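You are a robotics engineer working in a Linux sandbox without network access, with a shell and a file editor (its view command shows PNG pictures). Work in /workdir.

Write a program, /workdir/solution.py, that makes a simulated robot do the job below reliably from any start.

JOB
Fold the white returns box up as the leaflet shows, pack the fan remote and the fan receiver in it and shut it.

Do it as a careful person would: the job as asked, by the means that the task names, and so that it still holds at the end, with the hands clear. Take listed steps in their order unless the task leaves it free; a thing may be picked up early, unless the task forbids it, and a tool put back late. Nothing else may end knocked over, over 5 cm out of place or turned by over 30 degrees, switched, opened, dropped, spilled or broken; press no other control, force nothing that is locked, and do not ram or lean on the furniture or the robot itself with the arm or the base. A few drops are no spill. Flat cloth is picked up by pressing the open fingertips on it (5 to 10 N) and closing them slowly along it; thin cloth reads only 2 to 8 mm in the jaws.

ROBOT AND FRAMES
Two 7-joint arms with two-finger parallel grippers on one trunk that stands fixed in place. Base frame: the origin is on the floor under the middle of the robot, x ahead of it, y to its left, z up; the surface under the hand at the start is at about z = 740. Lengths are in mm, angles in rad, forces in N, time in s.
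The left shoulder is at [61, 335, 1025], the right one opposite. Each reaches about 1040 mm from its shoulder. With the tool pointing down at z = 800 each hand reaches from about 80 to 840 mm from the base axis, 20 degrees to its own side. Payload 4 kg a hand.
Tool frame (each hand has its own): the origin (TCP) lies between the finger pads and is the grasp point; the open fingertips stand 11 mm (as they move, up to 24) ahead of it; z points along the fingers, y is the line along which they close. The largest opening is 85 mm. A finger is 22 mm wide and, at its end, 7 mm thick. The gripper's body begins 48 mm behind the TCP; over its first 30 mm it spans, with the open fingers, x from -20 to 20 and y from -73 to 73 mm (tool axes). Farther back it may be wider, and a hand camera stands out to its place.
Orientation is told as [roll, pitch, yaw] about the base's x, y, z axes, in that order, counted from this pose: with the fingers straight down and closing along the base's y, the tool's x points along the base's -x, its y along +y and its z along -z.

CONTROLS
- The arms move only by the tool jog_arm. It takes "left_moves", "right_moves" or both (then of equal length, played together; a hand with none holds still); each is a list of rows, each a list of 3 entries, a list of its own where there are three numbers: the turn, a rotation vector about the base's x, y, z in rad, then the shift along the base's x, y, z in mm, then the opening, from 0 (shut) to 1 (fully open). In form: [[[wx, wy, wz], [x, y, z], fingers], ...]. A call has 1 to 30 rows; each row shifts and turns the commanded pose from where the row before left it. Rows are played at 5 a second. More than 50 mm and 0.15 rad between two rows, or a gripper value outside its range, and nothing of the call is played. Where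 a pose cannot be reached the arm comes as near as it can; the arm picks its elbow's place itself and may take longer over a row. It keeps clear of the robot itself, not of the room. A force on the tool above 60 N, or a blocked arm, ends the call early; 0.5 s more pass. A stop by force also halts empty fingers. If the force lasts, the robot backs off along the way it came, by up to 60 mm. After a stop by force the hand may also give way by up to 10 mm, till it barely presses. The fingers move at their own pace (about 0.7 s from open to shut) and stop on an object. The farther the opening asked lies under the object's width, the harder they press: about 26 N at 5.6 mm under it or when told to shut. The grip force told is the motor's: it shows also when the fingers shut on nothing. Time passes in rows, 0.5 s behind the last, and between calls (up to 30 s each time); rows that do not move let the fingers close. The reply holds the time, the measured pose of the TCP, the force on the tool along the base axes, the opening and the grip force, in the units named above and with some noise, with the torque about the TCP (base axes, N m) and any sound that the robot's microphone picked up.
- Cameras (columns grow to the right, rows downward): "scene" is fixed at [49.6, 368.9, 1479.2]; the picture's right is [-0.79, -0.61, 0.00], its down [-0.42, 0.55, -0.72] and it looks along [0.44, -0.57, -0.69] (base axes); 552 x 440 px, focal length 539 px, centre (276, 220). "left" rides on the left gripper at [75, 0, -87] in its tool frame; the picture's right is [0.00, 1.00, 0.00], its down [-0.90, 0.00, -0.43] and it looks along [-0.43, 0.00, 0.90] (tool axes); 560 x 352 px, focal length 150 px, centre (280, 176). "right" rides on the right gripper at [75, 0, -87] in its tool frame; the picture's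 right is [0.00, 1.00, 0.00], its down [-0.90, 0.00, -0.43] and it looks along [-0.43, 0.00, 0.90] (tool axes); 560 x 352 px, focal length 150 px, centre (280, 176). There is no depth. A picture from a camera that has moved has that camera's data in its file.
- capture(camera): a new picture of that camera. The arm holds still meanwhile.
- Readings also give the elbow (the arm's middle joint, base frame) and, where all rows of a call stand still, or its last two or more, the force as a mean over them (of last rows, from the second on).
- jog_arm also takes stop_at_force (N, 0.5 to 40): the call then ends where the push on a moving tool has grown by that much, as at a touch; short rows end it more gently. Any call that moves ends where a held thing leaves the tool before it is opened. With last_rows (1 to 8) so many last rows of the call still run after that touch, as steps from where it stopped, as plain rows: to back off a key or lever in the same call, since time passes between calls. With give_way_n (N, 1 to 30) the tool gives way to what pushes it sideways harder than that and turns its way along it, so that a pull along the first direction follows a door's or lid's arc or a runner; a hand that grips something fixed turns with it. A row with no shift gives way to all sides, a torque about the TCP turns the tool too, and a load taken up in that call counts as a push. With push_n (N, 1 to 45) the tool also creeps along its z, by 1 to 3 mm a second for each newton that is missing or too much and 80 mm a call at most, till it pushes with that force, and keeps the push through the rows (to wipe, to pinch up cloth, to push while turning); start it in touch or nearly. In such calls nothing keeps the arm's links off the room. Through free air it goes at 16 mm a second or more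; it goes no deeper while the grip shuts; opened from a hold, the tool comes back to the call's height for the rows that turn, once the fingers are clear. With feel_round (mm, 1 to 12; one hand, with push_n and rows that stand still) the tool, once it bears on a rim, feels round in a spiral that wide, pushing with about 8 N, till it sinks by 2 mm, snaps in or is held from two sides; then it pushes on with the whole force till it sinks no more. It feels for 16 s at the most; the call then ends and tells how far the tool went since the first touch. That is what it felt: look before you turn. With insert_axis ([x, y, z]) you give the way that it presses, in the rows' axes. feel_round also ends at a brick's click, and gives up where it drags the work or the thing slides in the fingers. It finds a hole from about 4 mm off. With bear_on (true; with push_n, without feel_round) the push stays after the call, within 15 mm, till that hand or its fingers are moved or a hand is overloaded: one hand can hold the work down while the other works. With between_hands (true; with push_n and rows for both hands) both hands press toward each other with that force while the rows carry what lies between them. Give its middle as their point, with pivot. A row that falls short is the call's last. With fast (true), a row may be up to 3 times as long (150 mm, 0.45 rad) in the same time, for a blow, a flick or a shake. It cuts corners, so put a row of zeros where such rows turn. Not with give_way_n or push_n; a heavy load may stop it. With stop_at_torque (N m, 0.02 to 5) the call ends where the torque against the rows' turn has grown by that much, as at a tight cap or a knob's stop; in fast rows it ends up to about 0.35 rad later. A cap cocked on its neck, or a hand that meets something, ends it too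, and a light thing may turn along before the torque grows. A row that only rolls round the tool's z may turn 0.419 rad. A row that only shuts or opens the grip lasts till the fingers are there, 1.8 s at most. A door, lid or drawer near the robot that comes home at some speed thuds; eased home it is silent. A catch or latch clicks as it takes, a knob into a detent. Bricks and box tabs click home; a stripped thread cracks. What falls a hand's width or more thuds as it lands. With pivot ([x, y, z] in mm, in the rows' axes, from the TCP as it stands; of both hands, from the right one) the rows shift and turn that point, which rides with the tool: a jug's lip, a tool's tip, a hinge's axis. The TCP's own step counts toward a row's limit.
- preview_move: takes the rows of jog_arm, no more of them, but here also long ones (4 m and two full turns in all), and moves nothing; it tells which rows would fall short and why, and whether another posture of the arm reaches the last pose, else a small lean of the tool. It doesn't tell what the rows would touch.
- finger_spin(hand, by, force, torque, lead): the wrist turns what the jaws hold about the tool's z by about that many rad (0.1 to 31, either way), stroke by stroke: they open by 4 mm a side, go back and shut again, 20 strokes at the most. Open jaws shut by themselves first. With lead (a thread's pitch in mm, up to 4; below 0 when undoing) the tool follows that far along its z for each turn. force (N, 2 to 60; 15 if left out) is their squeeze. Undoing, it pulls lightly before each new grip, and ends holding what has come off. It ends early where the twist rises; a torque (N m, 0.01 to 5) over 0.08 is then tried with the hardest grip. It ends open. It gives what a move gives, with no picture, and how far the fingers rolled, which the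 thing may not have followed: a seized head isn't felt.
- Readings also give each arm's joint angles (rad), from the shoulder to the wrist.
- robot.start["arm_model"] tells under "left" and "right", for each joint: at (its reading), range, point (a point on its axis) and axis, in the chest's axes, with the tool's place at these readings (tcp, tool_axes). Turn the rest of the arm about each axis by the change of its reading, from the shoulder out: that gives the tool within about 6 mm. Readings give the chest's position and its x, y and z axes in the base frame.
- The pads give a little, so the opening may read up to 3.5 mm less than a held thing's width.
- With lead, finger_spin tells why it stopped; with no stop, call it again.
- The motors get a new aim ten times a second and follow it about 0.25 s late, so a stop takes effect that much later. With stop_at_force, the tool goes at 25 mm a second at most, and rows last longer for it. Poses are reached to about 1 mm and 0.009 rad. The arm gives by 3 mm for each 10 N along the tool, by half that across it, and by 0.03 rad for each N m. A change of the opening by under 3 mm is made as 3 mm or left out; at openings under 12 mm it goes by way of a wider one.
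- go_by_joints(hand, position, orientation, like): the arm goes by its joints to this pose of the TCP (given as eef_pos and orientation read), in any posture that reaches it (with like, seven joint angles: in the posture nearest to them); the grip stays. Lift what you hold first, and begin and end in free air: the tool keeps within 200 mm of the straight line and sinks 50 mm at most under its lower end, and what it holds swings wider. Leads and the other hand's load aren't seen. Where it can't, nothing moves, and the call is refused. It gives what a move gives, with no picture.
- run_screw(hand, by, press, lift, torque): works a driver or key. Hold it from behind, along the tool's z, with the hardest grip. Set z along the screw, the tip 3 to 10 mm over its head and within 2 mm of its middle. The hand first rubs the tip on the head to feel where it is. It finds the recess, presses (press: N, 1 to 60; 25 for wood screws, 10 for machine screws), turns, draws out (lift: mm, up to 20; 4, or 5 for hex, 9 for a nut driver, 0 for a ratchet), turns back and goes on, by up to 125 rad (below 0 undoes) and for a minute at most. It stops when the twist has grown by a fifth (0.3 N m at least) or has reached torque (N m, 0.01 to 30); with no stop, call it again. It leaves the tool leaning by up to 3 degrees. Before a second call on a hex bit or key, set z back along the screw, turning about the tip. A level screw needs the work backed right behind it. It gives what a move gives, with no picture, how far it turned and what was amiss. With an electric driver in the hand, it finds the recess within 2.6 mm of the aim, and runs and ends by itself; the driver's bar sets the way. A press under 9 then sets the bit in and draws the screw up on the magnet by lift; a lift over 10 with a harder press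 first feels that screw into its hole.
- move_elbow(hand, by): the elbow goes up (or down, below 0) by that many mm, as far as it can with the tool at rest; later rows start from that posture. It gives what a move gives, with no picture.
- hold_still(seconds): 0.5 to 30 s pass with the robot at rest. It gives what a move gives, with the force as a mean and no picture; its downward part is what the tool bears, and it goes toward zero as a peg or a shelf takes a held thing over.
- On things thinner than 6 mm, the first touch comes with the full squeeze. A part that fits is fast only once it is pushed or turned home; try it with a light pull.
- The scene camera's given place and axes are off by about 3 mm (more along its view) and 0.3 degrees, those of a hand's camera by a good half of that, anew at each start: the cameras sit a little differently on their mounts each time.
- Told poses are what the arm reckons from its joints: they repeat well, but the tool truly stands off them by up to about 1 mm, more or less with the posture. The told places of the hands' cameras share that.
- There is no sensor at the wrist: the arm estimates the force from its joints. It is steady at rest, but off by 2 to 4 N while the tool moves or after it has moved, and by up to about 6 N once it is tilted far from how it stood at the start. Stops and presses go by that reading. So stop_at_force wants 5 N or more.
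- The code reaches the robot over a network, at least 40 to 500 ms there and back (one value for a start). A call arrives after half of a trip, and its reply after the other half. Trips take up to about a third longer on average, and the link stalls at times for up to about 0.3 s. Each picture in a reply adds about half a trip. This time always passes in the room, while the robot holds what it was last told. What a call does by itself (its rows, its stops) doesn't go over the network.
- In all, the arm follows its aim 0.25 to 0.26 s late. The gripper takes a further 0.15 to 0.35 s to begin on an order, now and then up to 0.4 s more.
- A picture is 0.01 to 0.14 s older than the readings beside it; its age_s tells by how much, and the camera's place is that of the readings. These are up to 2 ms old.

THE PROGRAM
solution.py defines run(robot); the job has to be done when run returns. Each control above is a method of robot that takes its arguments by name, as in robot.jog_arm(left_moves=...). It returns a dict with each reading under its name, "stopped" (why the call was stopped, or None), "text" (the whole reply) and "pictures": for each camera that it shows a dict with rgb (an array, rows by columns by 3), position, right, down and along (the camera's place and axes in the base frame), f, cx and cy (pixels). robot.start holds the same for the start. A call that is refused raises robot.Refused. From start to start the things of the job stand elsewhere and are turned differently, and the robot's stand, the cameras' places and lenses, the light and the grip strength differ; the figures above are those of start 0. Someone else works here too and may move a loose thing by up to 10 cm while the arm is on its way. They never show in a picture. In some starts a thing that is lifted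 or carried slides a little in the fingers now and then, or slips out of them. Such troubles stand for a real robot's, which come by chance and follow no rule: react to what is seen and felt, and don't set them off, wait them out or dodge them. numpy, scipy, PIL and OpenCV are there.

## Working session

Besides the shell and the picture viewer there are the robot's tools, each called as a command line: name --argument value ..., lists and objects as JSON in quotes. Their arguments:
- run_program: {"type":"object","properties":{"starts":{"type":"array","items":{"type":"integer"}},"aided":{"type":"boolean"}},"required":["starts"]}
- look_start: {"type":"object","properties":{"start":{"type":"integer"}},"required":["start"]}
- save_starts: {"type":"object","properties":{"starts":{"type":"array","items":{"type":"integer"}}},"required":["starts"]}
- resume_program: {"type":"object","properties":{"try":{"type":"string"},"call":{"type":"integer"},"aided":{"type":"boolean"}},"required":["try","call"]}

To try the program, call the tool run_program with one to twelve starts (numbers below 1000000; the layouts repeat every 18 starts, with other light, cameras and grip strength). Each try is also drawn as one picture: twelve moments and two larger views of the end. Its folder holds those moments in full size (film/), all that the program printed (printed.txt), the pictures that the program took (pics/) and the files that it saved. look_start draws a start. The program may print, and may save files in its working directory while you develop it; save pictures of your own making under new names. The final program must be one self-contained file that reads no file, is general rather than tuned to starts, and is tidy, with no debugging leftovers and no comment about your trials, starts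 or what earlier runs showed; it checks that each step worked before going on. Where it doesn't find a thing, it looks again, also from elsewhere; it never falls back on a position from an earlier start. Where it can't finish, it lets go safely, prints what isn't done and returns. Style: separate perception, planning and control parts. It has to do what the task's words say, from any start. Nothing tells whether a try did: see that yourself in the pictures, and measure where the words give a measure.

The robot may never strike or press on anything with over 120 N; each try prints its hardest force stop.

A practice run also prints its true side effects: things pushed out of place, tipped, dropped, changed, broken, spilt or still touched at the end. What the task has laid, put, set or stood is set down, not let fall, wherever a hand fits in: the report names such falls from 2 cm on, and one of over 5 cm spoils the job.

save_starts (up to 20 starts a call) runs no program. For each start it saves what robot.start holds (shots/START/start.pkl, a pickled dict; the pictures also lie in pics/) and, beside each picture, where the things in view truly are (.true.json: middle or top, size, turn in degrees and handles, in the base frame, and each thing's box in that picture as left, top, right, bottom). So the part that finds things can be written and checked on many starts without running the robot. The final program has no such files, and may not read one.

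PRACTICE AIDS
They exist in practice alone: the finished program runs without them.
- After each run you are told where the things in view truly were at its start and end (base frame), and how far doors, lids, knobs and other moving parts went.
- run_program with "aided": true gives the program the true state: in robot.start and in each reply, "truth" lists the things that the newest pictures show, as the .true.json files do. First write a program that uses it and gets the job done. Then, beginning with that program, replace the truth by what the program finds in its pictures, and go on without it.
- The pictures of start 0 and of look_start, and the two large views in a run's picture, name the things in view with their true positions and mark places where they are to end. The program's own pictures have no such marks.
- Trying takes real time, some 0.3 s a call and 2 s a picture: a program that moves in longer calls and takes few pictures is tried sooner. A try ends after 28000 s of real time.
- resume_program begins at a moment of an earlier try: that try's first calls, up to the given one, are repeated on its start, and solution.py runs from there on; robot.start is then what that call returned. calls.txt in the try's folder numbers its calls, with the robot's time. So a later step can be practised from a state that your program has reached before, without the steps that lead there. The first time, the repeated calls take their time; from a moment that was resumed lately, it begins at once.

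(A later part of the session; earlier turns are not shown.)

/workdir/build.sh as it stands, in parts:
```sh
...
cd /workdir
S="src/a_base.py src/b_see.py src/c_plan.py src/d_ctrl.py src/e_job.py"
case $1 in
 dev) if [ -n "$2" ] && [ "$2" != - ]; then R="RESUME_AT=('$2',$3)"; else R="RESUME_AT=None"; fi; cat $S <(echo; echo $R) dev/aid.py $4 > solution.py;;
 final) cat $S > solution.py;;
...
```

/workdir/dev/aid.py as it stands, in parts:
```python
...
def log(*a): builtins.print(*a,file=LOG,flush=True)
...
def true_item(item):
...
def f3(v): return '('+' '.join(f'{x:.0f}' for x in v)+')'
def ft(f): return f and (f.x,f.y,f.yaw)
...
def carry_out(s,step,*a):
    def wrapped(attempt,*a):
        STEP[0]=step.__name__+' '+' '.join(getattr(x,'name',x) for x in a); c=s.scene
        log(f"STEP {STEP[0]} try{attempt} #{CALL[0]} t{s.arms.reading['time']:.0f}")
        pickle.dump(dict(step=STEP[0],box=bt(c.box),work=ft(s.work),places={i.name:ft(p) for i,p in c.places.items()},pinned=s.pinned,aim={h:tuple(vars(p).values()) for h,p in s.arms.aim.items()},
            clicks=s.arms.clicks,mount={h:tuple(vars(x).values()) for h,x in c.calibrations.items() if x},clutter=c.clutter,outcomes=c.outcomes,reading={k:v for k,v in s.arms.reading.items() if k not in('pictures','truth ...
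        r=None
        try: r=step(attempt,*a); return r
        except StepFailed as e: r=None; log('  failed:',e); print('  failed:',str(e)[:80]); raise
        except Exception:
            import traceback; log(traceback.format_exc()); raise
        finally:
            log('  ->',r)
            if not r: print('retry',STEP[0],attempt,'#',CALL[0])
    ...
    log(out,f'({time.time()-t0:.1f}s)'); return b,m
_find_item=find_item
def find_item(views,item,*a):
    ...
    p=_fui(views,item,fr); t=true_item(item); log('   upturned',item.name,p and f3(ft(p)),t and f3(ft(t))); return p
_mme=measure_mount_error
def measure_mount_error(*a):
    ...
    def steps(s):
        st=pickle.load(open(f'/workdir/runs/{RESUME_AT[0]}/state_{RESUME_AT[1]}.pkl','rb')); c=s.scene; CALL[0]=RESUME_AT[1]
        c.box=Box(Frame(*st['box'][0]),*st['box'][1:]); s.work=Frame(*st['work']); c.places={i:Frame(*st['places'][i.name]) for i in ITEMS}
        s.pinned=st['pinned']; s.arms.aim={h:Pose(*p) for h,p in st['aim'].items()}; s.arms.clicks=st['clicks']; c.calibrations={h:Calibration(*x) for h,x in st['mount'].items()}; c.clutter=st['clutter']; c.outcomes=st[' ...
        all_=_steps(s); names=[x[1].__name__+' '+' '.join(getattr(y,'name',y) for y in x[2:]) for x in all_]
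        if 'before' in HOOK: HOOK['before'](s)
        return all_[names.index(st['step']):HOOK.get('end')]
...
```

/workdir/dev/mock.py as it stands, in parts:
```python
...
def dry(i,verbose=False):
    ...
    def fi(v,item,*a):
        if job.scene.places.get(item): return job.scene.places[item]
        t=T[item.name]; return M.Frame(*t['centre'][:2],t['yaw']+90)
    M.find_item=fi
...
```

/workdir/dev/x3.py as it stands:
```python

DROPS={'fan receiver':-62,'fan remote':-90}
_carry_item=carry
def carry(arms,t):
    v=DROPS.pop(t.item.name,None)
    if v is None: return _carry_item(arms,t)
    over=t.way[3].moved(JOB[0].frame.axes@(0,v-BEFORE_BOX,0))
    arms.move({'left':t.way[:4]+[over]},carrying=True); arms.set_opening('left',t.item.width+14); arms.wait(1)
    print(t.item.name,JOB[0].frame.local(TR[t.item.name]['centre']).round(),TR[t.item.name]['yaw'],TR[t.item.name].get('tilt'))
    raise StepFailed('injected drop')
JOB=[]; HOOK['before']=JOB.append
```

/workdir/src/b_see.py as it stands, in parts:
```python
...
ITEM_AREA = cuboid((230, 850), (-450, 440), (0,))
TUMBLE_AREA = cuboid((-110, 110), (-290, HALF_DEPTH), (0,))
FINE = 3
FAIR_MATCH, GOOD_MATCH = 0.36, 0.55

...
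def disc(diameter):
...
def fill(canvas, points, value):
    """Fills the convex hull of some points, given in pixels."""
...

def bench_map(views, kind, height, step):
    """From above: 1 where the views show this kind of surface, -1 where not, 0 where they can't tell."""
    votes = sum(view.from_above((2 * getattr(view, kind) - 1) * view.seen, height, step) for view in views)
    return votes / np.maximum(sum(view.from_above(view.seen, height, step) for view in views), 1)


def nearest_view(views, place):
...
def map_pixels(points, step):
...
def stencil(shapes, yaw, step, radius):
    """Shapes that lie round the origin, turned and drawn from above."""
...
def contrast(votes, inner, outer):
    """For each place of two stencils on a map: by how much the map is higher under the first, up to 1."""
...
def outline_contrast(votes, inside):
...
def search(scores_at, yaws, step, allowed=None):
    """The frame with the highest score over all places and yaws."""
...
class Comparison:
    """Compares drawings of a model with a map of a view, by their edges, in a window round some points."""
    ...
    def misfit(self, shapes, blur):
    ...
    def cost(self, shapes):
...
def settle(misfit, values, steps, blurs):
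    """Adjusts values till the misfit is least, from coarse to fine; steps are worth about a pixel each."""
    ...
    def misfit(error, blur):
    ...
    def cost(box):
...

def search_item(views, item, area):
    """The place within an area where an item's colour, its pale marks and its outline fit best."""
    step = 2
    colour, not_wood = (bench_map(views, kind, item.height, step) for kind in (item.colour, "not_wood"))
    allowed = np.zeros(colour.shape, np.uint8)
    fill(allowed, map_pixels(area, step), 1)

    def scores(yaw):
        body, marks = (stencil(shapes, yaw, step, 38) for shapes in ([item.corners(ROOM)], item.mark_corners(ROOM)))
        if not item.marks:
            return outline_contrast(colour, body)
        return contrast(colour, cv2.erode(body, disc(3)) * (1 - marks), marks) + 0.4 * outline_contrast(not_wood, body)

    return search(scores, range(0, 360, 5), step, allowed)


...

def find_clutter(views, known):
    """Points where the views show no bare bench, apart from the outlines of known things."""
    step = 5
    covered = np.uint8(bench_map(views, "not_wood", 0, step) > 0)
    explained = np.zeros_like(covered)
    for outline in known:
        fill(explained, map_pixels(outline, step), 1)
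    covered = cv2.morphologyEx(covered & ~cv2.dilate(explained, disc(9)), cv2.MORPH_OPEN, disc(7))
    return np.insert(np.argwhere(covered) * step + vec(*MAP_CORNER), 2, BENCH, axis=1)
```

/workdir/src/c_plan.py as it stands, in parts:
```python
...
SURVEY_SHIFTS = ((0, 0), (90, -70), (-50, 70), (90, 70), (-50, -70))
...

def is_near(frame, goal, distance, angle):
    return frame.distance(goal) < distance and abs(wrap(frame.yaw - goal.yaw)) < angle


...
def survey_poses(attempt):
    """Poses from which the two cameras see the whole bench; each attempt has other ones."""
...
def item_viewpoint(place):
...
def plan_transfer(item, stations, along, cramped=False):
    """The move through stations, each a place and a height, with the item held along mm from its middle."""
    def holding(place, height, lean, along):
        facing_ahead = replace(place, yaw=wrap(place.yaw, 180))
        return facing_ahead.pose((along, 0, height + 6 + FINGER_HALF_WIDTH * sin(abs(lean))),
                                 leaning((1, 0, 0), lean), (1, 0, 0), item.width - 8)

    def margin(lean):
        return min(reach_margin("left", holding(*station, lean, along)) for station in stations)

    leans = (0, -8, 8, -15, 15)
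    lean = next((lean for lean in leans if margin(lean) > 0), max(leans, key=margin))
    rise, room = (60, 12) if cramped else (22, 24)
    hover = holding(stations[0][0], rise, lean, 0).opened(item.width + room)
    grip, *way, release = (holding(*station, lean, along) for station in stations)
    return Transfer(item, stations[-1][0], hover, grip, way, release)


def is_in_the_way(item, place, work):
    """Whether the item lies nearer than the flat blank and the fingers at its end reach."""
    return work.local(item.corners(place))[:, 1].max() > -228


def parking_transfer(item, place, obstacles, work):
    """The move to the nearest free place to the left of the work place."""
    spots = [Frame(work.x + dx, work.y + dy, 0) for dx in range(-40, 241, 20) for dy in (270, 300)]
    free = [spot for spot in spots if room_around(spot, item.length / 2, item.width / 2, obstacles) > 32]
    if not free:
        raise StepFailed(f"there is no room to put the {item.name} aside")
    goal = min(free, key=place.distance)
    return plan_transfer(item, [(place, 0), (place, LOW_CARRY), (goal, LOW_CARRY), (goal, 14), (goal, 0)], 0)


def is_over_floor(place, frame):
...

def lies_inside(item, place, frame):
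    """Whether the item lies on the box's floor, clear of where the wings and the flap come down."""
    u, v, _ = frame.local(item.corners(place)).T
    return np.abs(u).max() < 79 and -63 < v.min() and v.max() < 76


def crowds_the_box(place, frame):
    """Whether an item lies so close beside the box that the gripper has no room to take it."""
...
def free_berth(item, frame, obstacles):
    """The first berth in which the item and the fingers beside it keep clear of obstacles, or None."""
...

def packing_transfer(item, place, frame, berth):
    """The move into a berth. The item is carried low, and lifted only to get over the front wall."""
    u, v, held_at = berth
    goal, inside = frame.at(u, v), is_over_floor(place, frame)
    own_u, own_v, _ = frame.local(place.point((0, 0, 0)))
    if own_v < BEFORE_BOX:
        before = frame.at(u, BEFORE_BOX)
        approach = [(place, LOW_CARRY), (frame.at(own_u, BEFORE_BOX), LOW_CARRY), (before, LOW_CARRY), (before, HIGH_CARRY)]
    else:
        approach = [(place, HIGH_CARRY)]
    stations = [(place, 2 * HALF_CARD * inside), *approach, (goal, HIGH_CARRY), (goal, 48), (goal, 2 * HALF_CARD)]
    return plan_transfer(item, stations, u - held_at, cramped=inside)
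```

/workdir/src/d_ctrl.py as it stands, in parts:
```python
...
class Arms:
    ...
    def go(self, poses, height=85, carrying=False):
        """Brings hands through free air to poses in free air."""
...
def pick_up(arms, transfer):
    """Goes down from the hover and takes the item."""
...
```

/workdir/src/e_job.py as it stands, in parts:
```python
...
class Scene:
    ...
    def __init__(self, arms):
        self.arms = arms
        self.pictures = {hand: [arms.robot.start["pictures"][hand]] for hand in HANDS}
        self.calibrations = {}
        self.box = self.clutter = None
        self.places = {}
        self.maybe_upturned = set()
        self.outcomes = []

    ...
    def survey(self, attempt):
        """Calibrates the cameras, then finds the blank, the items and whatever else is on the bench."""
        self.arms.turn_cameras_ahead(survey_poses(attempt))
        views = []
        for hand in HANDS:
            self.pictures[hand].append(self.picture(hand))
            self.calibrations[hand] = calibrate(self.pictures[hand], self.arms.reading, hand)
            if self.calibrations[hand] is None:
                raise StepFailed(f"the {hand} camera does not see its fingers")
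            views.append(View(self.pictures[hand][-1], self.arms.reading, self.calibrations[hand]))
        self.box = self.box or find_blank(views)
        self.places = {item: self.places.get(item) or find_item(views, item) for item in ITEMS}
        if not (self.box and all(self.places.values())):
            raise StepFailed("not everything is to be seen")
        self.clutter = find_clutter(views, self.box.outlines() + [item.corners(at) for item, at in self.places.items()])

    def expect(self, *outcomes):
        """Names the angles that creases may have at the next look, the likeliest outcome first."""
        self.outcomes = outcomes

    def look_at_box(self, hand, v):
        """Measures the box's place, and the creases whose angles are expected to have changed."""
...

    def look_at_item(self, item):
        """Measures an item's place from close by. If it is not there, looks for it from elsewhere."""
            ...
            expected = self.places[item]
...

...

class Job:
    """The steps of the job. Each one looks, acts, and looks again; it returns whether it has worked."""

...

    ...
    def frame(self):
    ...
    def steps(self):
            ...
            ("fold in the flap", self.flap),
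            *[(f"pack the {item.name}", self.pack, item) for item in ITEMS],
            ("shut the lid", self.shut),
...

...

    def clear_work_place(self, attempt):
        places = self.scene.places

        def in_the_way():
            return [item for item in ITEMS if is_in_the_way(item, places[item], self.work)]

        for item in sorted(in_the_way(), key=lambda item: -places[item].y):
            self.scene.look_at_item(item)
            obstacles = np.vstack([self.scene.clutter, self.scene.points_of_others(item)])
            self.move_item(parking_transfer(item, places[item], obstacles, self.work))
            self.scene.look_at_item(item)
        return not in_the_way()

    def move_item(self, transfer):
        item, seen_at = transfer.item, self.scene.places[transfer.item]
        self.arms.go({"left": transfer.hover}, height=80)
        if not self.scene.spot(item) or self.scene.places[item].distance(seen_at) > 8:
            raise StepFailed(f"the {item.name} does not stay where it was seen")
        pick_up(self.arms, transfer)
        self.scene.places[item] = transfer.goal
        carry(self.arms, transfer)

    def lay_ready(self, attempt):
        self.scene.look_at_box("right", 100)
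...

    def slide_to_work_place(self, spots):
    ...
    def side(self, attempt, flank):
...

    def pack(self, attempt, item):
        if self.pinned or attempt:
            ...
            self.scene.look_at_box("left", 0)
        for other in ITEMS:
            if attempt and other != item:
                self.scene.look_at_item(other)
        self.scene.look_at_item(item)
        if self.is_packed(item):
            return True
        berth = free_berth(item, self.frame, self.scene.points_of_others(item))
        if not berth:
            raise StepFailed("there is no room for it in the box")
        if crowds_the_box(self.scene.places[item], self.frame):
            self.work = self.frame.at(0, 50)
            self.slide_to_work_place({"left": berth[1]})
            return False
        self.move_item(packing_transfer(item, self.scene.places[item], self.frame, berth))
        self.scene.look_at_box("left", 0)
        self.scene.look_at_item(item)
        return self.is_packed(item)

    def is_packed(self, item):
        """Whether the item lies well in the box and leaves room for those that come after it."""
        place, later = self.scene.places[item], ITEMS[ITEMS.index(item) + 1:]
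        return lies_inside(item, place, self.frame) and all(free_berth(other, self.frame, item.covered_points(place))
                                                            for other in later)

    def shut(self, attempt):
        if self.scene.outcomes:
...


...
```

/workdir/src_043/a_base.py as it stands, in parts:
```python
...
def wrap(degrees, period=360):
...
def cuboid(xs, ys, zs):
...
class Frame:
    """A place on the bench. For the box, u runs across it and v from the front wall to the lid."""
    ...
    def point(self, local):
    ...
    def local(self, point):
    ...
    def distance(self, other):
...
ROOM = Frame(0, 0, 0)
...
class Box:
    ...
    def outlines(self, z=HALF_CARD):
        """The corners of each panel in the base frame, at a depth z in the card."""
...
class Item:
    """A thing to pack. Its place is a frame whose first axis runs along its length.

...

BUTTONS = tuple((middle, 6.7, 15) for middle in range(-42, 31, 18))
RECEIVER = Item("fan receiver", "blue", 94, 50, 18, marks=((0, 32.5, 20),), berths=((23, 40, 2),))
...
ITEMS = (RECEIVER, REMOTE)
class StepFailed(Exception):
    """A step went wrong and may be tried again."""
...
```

resume_program --try "043_start19" --call 182 --aided true

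```text
start 19: the program ran to its end; ended at 555 s after 88 calls; force stops 0; side effects: returns receiver was dropped, not set down; fan receiver was let fall 5 cm into its place; picture: runs/046_start19/film.png
truly, at the start (base frame, mm): white returns box middle [533.0, -245.0, 741.0], turned 145.0 degrees; fan remote middle [580.0, 7.0, 748.0], turned -75.0 degrees; white returns box inside top [532.0, -246.0, 743.0], turned 145.0 degrees; fan receiver middle [406.0, 124.0, 749.0], turned -164.0 degrees; white returns box right front ear middle [498.0, -96.0, 741.0], turned to -0.0 degrees (shut 90.0, open 0.0); white returns box back wall middle [475.0, -330.0, 741.0], turned to -0.0 degrees (shut 90.0, open 0.0); white returns box right back ear middle [382.0, -265.0, 741.0], turned to 0.0 degrees (shut 90.0, open 0.0); white returns box inner wall middle [626.0, -111.0, 741.0], turned to -0.0 degrees (shut 90.0, open 0.0); white returns box right side middle [440.0, -180.0, 741.0], turned to -0.0 degrees (shut 90.0, open 0.0); white returns box wall top middle [609.0, -135.0, 741.0], turned to -0.0 degrees (shut 90.0, open 0.0); white returns box lid middle [419.0, -410.0, 741.0], turned to 0.0 degrees (shut 90.0, open 0.0); white returns box right lid wing middle [333.0, -355.0, 741.0], turned to 0.0 degrees (shut 90.0, open 0.0); white returns box left back ear middle [568.0, -393.0, 741.0], turned to 0.0 degrees (shut 90.0, open 0.0); white returns box front wall middle [592.0, -160.0, 741.0], turned to -0.0 degrees (shut 90.0, open 0.0); white returns box left side middle [627.0, -309.0, 741.0], turned to -0.0 degrees (shut 90.0, open 0.0); white returns box left lid wing middle [502.0, -471.0, 741.0], turned to 0.0 degrees (shut 90.0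, open 0.0)
truly, at the end (base frame, mm): white returns box middle [482.0, 14.0, 741.0], turned -179.0 degrees; fan remote middle [572.0, 279.0, 748.0], turned -90.0 degrees; white returns box inside top [482.0, 12.0, 743.0], turned -179.0 degrees; fan receiver middle [459.0, 63.0, 768.0], turned 86.0 degrees; white returns box wall top middle [481.0, 88.0, 795.0], turned to 84.7 degrees (shut 90.0, open 0.0); white returns box lid flap middle [487.0, -244.0, 848.0], turned to 49.4 degrees (shut 90.0, open 0.0); white returns box inner wall middle [481.0, 84.0, 769.0], turned to 94.5 degrees (shut 90.0, open 0.0); white returns box front wall middle [480.0, 91.0, 768.0], turned to 89.5 degrees (shut 90.0, open 0.0); white returns box right side middle [395.0, 13.0, 768.0], turned to 89.0 degrees (shut 90.0, open 0.0); white returns box right back ear middle [426.0, -61.0, 768.0], turned to 88.3 degrees (shut 90.0, open 0.0); white returns box left side middle [569.0, 16.0, 768.0], turned to 89.0 degrees (shut 90.0, open 0.0); white returns box left back ear middle [541.0, -59.0, 768.0], turned to 88.2 degrees (shut 90.0, open 0.0); white returns box back wall middle [484.0, -87.0, 752.0], turned to 23.8 degrees (shut 90.0, open 0.0); white returns box right lid wing middle [403.0, -171.0, 814.0], turned to 89.7 degrees (shut 90.0, open 0.0); white returns box lid middle [485.0, -175.0, 795.0], turned to 2.6 degrees (shut 90.0, open 0.0); white returns box left lid wing middle [567.0, -168.0, 814.0], turned to 89.6 degrees (shut 90.0, open 0.0)
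truly, parts that move: white returns box right front ear turns from 90 (shut) to 0 (open) degrees: -0 at the start, -0 to -0 on the way, -0 at the end; white returns box back wall turns from 90 (shut) to 0 (open) degrees: -0 at the start, -0 to 23.8 on the way, 23.8 at the end; white returns box right back ear turns from 90 (shut) to 0 (open) degrees: 0 at the start, 0 to 88.3 on the way, 88.3 at the end; white returns box inner wall turns from 90 (shut) to 0 (open) degrees: -0 at the start, -0 to 94.5 on the way, 94.5 at the end; white returns box right side turns from 90 (shut) to 0 (open) degrees: -0 at the start, -0 to 89 on the way, 89 at the end; white returns box wall top turns from 90 (shut) to 0 (open) degrees: -0 at the start, -0 to 84.7 on the way, 84.7 at the end; white returns box lid turns from 90 (shut) to 0 (open) degrees: 0 at the start, 0 to 2.6 on the way, 2.6 at the end; white returns box right lid wing turns from 90 (shut) to 0 (open) degrees: 0 at the start, 0 to 89.7 on the way, 89.7 at the end
fan receiver [ 22. -49.  28.] 86.0 90
  failed: injected drop
retry pack fan receiver 0 # 196
  failed: the fan receiver does not stay where it was seen
retry pack fan receiver 1 # 216
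  failed: the fan receiver does not stay where it was seen
retry pack fan receiver 2 # 228
  failed: the fan receiver does not stay where it was seen
retry pack fan receiver 3 # 240
  failed: the fan receiver does not stay where it was seen
retry pack fan receiver 4 # 252
  failed: the fan receiver does not stay where it was seen
retry pack fan receiver 5 # 264
Could not pack the fan receiver: the fan receiver does not stay where it was seen.
Not done: pack the fan receiver; pack the fan remote; shut the lid.
real 426 angles B=0 FRONT=90 WT=85 IW=94 BW=24 LID=3 FLAP=49 FS=89 FW=90 FBE=88 FFE=0 NS=89 NW=90 NBE=88 NFE=0
```

```bash
cd /workdir; cp -r src src_046; python3 - <<'EOF'
def edit(p,*pairs):
    s=open(p).read()
    for a,b in pairs:
        if isinstance(a,tuple):
            i=s.index(a[0]); j=s.index(a[1],i) if a[1] else len(s); s=s[:i]+b+s[j:]
        else:
            assert a in s,(p,a); s=s.replace(a,b)
    open(p,'w').write(s)
edit('src/a_base.py',(('''    """A thing to pack.''','BUTTONS ='),'''    """A thing to pack, as it lies. Its place is a frame whose first axis runs along its length.

    marks are the pale patches on its top: their middle along its length, half their length and half
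    their width. berths are its places in the box: u, v, and the u at which the jaws fit in there.
    """
    name: str
    colour: str
    length: float
    width: float
    height: float
    marks: tuple
    berths: tuple
    place: Frame = ROOM

    def at(self, place):
        return replace(self, place=place)

    def tumbled(self):
        """The item as it lies face down, and as it stands on its side."""
        return replace(self, marks=()), replace(self, marks=(), width=self.height, height=self.width)

    def corners(self):
        return self.place.point(cuboid((-0.5, 0.5), (-0.5, 0.5), (0, 1)) * (self.length, self.width, self.height))

    def mark_corners(self):
        return [self.place.point(cuboid((middle - along, middle + along), (-across, across), (self.height,)))
                for middle, along, across in self.marks]

    def covered_points(self):
        grid = cuboid(np.linspace(-0.5, 0.5, 13), np.linspace(-0.5, 0.5, 5), (0,))
        return self.place.point(grid * (self.length, self.width, 0))


'''))
edit('src/b_see.py',("FAIR_MATCH, GOOD_MATCH = 0.36, 0.55","FAIR_MATCH, GOOD_MATCH = 0.36, 0.5"),
(('def search_item','def find_clutter'),'''def search_item(views, kind, area):
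    """The place within an area where an item's colour, its pale marks and its outline fit best."""
    step = 2
    colour, not_wood = (bench_map(views, surface, kind.height, step) for surface in (kind.colour, "not_wood"))
    allowed = np.zeros(colour.shape, np.uint8)
    fill(allowed, map_pixels(area, step), 1)

    def scores(yaw):
        body, marks = (stencil(shapes, yaw, step, 38) for shapes in ([kind.corners()], kind.mark_corners()))
        if not kind.marks:
            return outline_contrast(colour, body)
        rim = cv2.erode(body, disc(3)) * (1 - marks)
        return contrast(colour, rim, marks) + 0.4 * outline_contrast(not_wood, body)

    return search(scores, range(0, 360, 5), step, allowed)


def fit_item(views, kind, area):
    """An item as it is seen, with how well it matches. Its marks repeat, so shifted places compete."""
    rough = search_item(views, kind, area)
    view = nearest_view(views, rough)
    comparison = Comparison(view, getattr(view, kind.colour), kind.at(rough).corners(), 40)

    def shapes(place):
        item = kind.at(place)
        return [(item.corners(), 1)] + [(mark, 0) for mark in item.mark_corners()]

    def refined(place):
        return Frame(*settle(lambda values, blur: comparison.misfit(shapes(Frame(*values)), blur),
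                             [place.x, place.y, place.yaw], [1.5, 1.5, 2], (1.5, 1)))

    place = refined(rough)
    rivals = [replace(place.at(shift, 0), yaw=place.yaw + flip) for shift in range(-24, 25, 6) for flip in (0, 180)]
    place = refined(min(rivals, key=lambda rival: comparison.cost(shapes(rival))))
    return kind.at(place), comparison.match(shapes(place))


def find_item(views, kind):
    """The item where it lies face up, or None."""
    item, match = fit_item(views, kind, ITEM_AREA)
    return item if match > FAIR_MATCH else None


def find_tumbled_item(views, kind, frame):
    """The item where it has tumbled off the front wall of the box in this frame, or None."""
    fits = [fit_item(views, posture, frame.point(TUMBLE_AREA)) for posture in kind.tumbled()]
    item, match = max(fits, key=lambda fit: fit[1])
    return item if match > GOOD_MATCH else None


'''),
("def bench_map(views, kind, height, step):","def bench_map(views, surface, height, step):"),("getattr(view, kind) - 1","getattr(view, surface) - 1"),("show this kind of surface","show this surface"))
edit('src/c_plan.py',
("    rise, room = (60, 12) if cramped else (22, 24)","    rise, room = (60, 12) if cramped else (item.height + 4, 24)"),
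("def is_in_the_way(item, place, work):","def is_in_the_way(item, work):"),("work.local(item.corners(place))","work.local(item.corners())"),
("def parking_transfer(item, place, obstacles, work):","def parking_transfer(item, obstacles, work):"),
("    goal = min(free, key=place.distance)\n","    place, goal = item.place, min(free, key=item.place.distance)\n"),
("def lies_inside(item, place, frame):","def lies_inside(item, frame):"),("frame.local(item.corners(place))","frame.local(item.corners())"),
("def packing_transfer(item, place, frame, berth):","def packing_transfer(item, frame, berth):"),
("    goal, inside = frame.at(u, v), is_over_floor(place, frame)\n","    place, goal, inside = item.place, frame.at(u, v), is_over_floor(item.place, frame)\n"))
edit('src/e_job.py',
("        self.places = {}\n        self.maybe_upturned = set()\n","        self.items = {}\n        self.maybe_tumbled = set()\n"),
(("        self.places = {item: self.places.get","    def expect"),'''        self.items = {kind: self.items.get(kind) or find_item(views, kind) for kind in ITEMS}
        if not (self.box and all(self.items.values())):
            raise StepFailed("not everything is to be seen")
        self.clutter = find_clutter(views, self.box.outlines() + [item.corners() for item in self.items.values()])

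'''),
(("    def look_at_item","class Job"),'''    def look_at_item(self, kind):
        """The item, measured from close by. If it is not where it was, it is looked for from elsewhere."""
        for attempt in range(len(SURVEY_SHIFTS)):
            expected = self.items[kind].place
            self.arms.go({"left": item_viewpoint(expected)}, height=110)
            item = self.spot(kind)
            if not item:
                self.maybe_tumbled.add(kind)
                self.arms.go({"left": survey_poses(attempt)["left"]})
                self.spot(kind)
            elif item.place.distance(expected) < 60:
                return item
        raise StepFailed(f"the {kind.name} is not to be seen")

    def spot(self, kind):
        """The item as the left camera sees it from where it is, or None."""
        views = [self.view("left")]
        item = find_item(views, kind)
        if not item and kind in self.maybe_tumbled:
            item = find_tumbled_item(views, kind, self.box.frame)
        self.items[kind] = item or self.items[kind]
        return item

    def points_of_others(self, kind):
        return np.vstack([item.covered_points() for other, item in self.items.items() if other != kind])


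'''),
('*[(f"pack the {item.name}", self.pack, item) for item in ITEMS]','*[(f"pack the {kind.name}", self.pack, kind) for kind in ITEMS]'),
(("    def clear_work_place","    def lay_ready"),'''    def clear_work_place(self, attempt):
        items = self.scene.items

        def in_the_way():
            return [kind for kind in ITEMS if is_in_the_way(items[kind], self.work)]

        for kind in sorted(in_the_way(), key=lambda kind: -items[kind].place.y):
            item = self.scene.look_at_item(kind)
            obstacles = np.vstack([self.scene.clutter, self.scene.points_of_others(kind)])
            self.move_item(kind, parking_transfer(item, obstacles, self.work))
            self.scene.look_at_item(kind)
        return not in_the_way()

    def move_item(self, kind, transfer):
        self.arms.go({"left": transfer.hover}, height=80)
        item = self.scene.spot(kind)
        if not (item and is_near(item.place, transfer.item.place, 8, 10, period=180)):
            raise StepFailed(f"the {kind.name} does not stay where it was seen")
        pick_up(self.arms, transfer)
        self.scene.items[kind] = item.at(transfer.goal)
        carry(self.arms, transfer)

'''),
("    def pack(self, attempt, item):","    def pack(self, attempt, kind):"),
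(("        for other in ITEMS:\n            if attempt","    def shut"),'''        for other in ITEMS:
            if attempt and other != kind:
                self.scene.look_at_item(other)
        item = self.scene.look_at_item(kind)
        if self.is_packed(kind):
            return True
        berth = free_berth(item, self.frame, self.scene.points_of_others(kind))
        if not berth:
            raise StepFailed("there is no room for it in the box")
        if crowds_the_box(item.place, self.frame):
            self.work = self.frame.at(0, 50)
            self.slide_to_work_place({"left": berth[1]})
            return False
        self.move_item(kind, packing_transfer(item, self.frame, berth))
        self.scene.look_at_box("left", 0)
        self.scene.look_at_item(kind)
        return self.is_packed(kind)

    def is_packed(self, kind):
        """Whether the item lies well in the box and leaves room for those that come after it."""
        item, later = self.scene.items[kind], ITEMS[ITEMS.index(kind) + 1:]
        leaves_room = all(free_berth(other, self.frame, item.covered_points()) for other in later)
        return leaves_room and lies_inside(item, self.frame)

'''))
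edit('src/c_plan.py',("def is_near(frame, goal, distance, angle):","def is_near(frame, goal, distance, angle, period=360):"),("abs(wrap(frame.yaw - goal.yaw)) < angle","abs(wrap(frame.yaw - goal.yaw, period)) < angle"))
edit('dev/aid.py',("places={i.name:ft(p) for i,p in c.places.items()}","places={i.name:p and ft(p.place) for i,p in c.items.items()}"),("c.places={i:Frame(*st['places'][i.name]) for i in ITEMS}","c.items={i:i.at(Frame(*st['places'][i.name])) for i in ITEMS}"),
(("_find_item=find_item","_mme=measure"),'''_fit_item=fit_item
def fit_item(views,item,*a):
    r,m=_fit_item(views,item,*a); t=true_item(item); p=r.place
    out=f'   [{len(DUMP)-1}] item {item.name} w{item.width} marks{len(item.marks)} m{m:.2f} '+f3(ft(p))
    if t: out+=f' | err {p.x-t.x:.1f} {p.y-t.y:.1f} {wrap(p.yaw-t.yaw,180):.1f}'
    log(out); return r,m
'''))
edit('dev/mock.py',("if job.scene.places.get(item): return job.scene.places[item]","if job.scene.items.get(item): return job.scene.items[item]"),("return M.Frame(*t['centre'][:2],t['yaw']+90)","return item.at(M.Frame(*t['centre'][:2],t['yaw']+90))"))
EOF
python3 dev/mock.py 3 4 | cut -c1-60; ./build.sh dev 043_start19 182 dev/x3.py; grep -n "places" src/*.py | grep -v '"""\|berths are'
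```

```text
3 t 510 calls 229 pics 42 work Frame(x=419.5849916887905, y=
4 t 508 calls 228 pics 42 work Frame(x=400.0, y=10, yaw=180)
1779 solution.py
```

resume_program --try "043_start19" --call 182 --aided true

```text
start 19: the program ran to its end; ended at 582 s after 107 calls; force stops 0; side effects: returns remote was dropped, not set down; returns receiver was dropped, not set down; fan remote was let fall 7 cm into its place; fan receiver was let fall 5 cm into its place; picture: runs/047_start19/film.png
truly, at the start (base frame, mm): white returns box middle [533.0, -245.0, 741.0], turned 145.0 degrees; fan remote middle [580.0, 7.0, 748.0], turned -75.0 degrees; white returns box inside top [532.0, -246.0, 743.0], turned 145.0 degrees; fan receiver middle [406.0, 124.0, 749.0], turned -164.0 degrees; white returns box right front ear middle [498.0, -96.0, 741.0], turned to -0.0 degrees (shut 90.0, open 0.0); white returns box back wall middle [475.0, -330.0, 741.0], turned to -0.0 degrees (shut 90.0, open 0.0); white returns box right back ear middle [382.0, -265.0, 741.0], turned to 0.0 degrees (shut 90.0, open 0.0); white returns box inner wall middle [626.0, -111.0, 741.0], turned to -0.0 degrees (shut 90.0, open 0.0); white returns box right side middle [440.0, -180.0, 741.0], turned to -0.0 degrees (shut 90.0, open 0.0); white returns box wall top middle [609.0, -135.0, 741.0], turned to -0.0 degrees (shut 90.0, open 0.0); white returns box lid middle [419.0, -410.0, 741.0], turned to 0.0 degrees (shut 90.0, open 0.0); white returns box right lid wing middle [333.0, -355.0, 741.0], turned to 0.0 degrees (shut 90.0, open 0.0); white returns box left back ear middle [568.0, -393.0, 741.0], turned to 0.0 degrees (shut 90.0, open 0.0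); white returns box front wall middle [592.0, -160.0, 741.0], turned to -0.0 degrees (shut 90.0, open 0.0); white returns box left side middle [627.0, -309.0, 741.0], turned to -0.0 degrees (shut 90.0, open 0.0); white returns box left lid wing middle [502.0, -471.0, 741.0], turned to 0.0 degrees (shut 90.0, open 0.0)
truly, at the end (base frame, mm): white returns box middle [484.0, -16.0, 741.0], turned -180.0 degrees; fan remote middle [495.0, 161.0, 748.0], turned 98.0 degrees; white returns box inside top [484.0, -18.0, 743.0], turned -180.0 degrees; fan receiver middle [464.0, 12.0, 752.0], turned 98.0 degrees; white returns box lid flap middle [485.0, -272.0, 852.0], turned to 49.4 degrees (shut 90.0, open 0.0); white returns box wall top middle [483.0, 57.0, 795.0], turned to 84.7 degrees (shut 90.0, open 0.0); white returns box front wall middle [483.0, 60.0, 768.0], turned to 89.5 degrees (shut 90.0, open 0.0); white returns box inner wall middle [483.0, 53.0, 769.0], turned to 94.5 degrees (shut 90.0, open 0.0); white returns box left side middle [571.0, -16.0, 768.0], turned to 89.0 degrees (shut 90.0, open 0.0); white returns box lid middle [485.0, -205.0, 797.0], turned to 3.0 degrees (shut 90.0, open 0.0); white returns box right lid wing middle [403.0, -199.0, 817.0], turned to 89.6 degrees (shut 90.0, open 0.0); white returns box left lid wing middle [567.0, -197.0, 817.0], turned to 89.6 degrees (shut 90.0, open 0.0); white returns box right side middle [397.0, -17.0, 768.0], turned to 89.0 degrees (shut 90.0, open 0.0); white returns box left back ear middle [542.0, -90.0, 768.0], turned to 88.1 degrees (shut 90.0, open 0.0); white returns box right back ear middle [426.0, -91.0, 768.0], turned to 88.3 degrees (shut 90.0, open 0.0); white returns box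 back wall middle [484.0, -117.0, 753.0], turned to 24.8 degrees (shut 90.0, open 0.0)
truly, parts that move: white returns box right front ear turns from 90 (shut) to 0 (open) degrees: -0 at the start, -0 to -0 on the way, -0 at the end; white returns box back wall turns from 90 (shut) to 0 (open) degrees: -0 at the start, -0 to 24.8 on the way, 24.8 at the end; white returns box right back ear turns from 90 (shut) to 0 (open) degrees: 0 at the start, 0 to 88.3 on the way, 88.3 at the end; white returns box inner wall turns from 90 (shut) to 0 (open) degrees: -0 at the start, -0 to 94.5 on the way, 94.5 at the end; white returns box right side turns from 90 (shut) to 0 (open) degrees: -0 at the start, -0 to 89 on the way, 89 at the end; white returns box wall top turns from 90 (shut) to 0 (open) degrees: -0 at the start, -0 to 84.7 on the way, 84.7 at the end; white returns box lid turns from 90 (shut) to 0 (open) degrees: 0 at the start, 0 to 3 on the way, 3 at the end; white returns box right lid wing turns from 90 (shut) to 0 (open) degrees: 0 at the start, 0 to 89.7 on the way, 89.6 at the end
fan receiver [ 21. -48.  28.] 86.0 90
  failed: injected drop
retry pack fan receiver 0 # 196
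fan remote [ -15. -146.    8.] 98.0 180
  failed: injected drop
retry pack fan remote 0 # 220
retry pack fan remote 1 # 238
  failed: the fan remote does not stay where it was seen
retry pack fan remote 2 # 247
  failed: the fan remote does not stay where it was seen
retry pack fan remote 3 # 259
  failed: the fan remote does not stay where it was seen
retry pack fan remote 4 # 271
  failed: the fan remote does not stay where it was seen
retry pack fan remote 5 # 283
Could not pack the fan remote: the fan remote does not stay where it was seen.
Not done: pack the fan remote; shut the lid.
real 473 angles B=0 FRONT=90 WT=85 IW=94 BW=25 LID=3 FLAP=49 FS=89 FW=90 FBE=88 FFE=90 NS=89 NW=90 NBE=88 NFE=0
```

```bash
cd /workdir && ls && wc -l src/*.py && grep -n "item" runs/047_start19/log.txt | tail -40
```

```text
__pycache__
build.sh
dev
geo.py
geo2.py
mont.py
pics
runs
shots
solution.py
src
src_041
src_043
src_046
start0
top.py
tr.py
v
  294 src/a_base.py
  365 src/b_see.py
  197 src/c_plan.py
  450 src/d_ctrl.py
  336 src/e_job.py
 1642 total
7:   [1] item fan receiver w50 marks1 m0.87 (431 280 180) | err 0.6 -0.1 0.1
9:   [2] item fan receiver w50 marks1 m0.75 (430 280 180) | err -0.3 0.0 -0.1
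25:   [4] item fan remote w45 marks6 m0.71 (571 279 -0) | err -1.1 0.3 -0.3
27:   [5] item fan receiver w50 marks1 m0.02 (567 67 354) | err 106.8 5.5 -1.7
29:   [6] item fan receiver w50 marks1 m0.13 (433 15 270) | err -27.4 -47.4 -85.8
30:   [6] item fan receiver w50 marks0 m0.32 (458 65 184) | err -1.5 3.2 8.3
31:   [6] item fan receiver w18 marks0 m0.56 (458 60 185) | err -2.0 -1.7 9.2
33:   [7] item fan receiver w50 marks1 m0.01 (569 74 180) | err 109.4 11.9 3.8
34:   [7] item fan receiver w50 marks0 m0.38 (442 75 184) | err -17.7 13.1 8.4
35:   [7] item fan receiver w18 marks0 m0.61 (460 63 184) | err 0.5 1.1 7.9
39:   [8] item fan remote w45 marks6 m0.72 (571 279 -0) | err -0.9 0.3 -0.4
41:   [9] item fan remote w45 marks6 m0.73 (572 280 -0) | err -0.2 0.6 -0.4
57:   [11] item fan receiver w50 marks1 m0.00 (571 72 180) | err 111.1 10.0 19.0
58:   [11] item fan receiver w50 marks0 m0.39 (465 51 184) | err 5.0 -10.8 22.9
59:   [11] item fan receiver w18 marks0 m0.59 (461 63 184) | err 0.6 1.2 23.0
61:   [12] item fan remote w45 marks6 m0.40 (495 156 8) | err -0.2 -4.6 0.3
63:   [13] item fan remote w45 marks6 m0.44 (495 160 9) | err 0.1 -0.5 0.6
76:   [16] item fan receiver w50 marks1 m0.01 (568 34 190) | err 103.5 22.1 2.2
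77:   [16] item fan receiver w50 marks0 m0.83 (464 12 188) | err 0.4 0.1 -0.1
78:   [16] item fan receiver w18 marks0 m0.42 (463 7 188) | err -0.6 -4.5 0.1
80:   [17] item fan remote w45 marks6 m0.47 (495 161 8) | err 0.3 0.1 0.4
82:   [18] item fan remote w45 marks6 m0.28 (475 158 369) | err -20.4 -2.6 0.8
93:   [20] item fan receiver w50 marks1 m0.02 (569 22 184) | err 104.5 9.8 -4.3
94:   [20] item fan receiver w50 marks0 m0.74 (465 13 188) | err 0.5 1.0 0.1
95:   [20] item fan receiver w18 marks0 m0.43 (460 25 188) | err -3.7 12.9 0.4
97:   [21] item fan remote w45 marks6 m0.47 (495 161 8) | err 0.0 -0.0 0.4
99:   [22] item fan remote w45 marks6 m0.27 (474 158 369) | err -20.7 -2.6 0.8
110:   [24] item fan receiver w50 marks1 m0.02 (568 22 184) | err 104.4 9.8 -4.0
111:   [24] item fan receiver w50 marks0 m0.75 (464 13 188) | err 0.2 0.8 0.1
112:   [24] item fan receiver w18 marks0 m0.43 (460 25 188) | err -3.8 12.9 0.4
114:   [25] item fan remote w45 marks6 m0.47 (495 161 8) | err 0.3 -0.0 0.4
116:   [26] item fan remote w45 marks6 m0.27 (475 158 369) | err -20.5 -2.6 0.7
127:   [28] item fan receiver w50 marks1 m0.02 (569 22 184) | err 104.6 9.9 -4.1
128:   [28] item fan receiver w50 marks0 m0.73 (465 13 188) | err 0.6 0.7 0.2
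129:   [28] item fan receiver w18 marks0 m0.43 (460 25 188) | err -3.7 12.9 0.3
131:   [29] item fan remote w45 marks6 m0.48 (495 161 8) | err 0.0 -0.0 0.5
133:   [30] item fan remote w45 marks6 m0.28 (475 159 369) | err -20.4 -1.8 1.3
```

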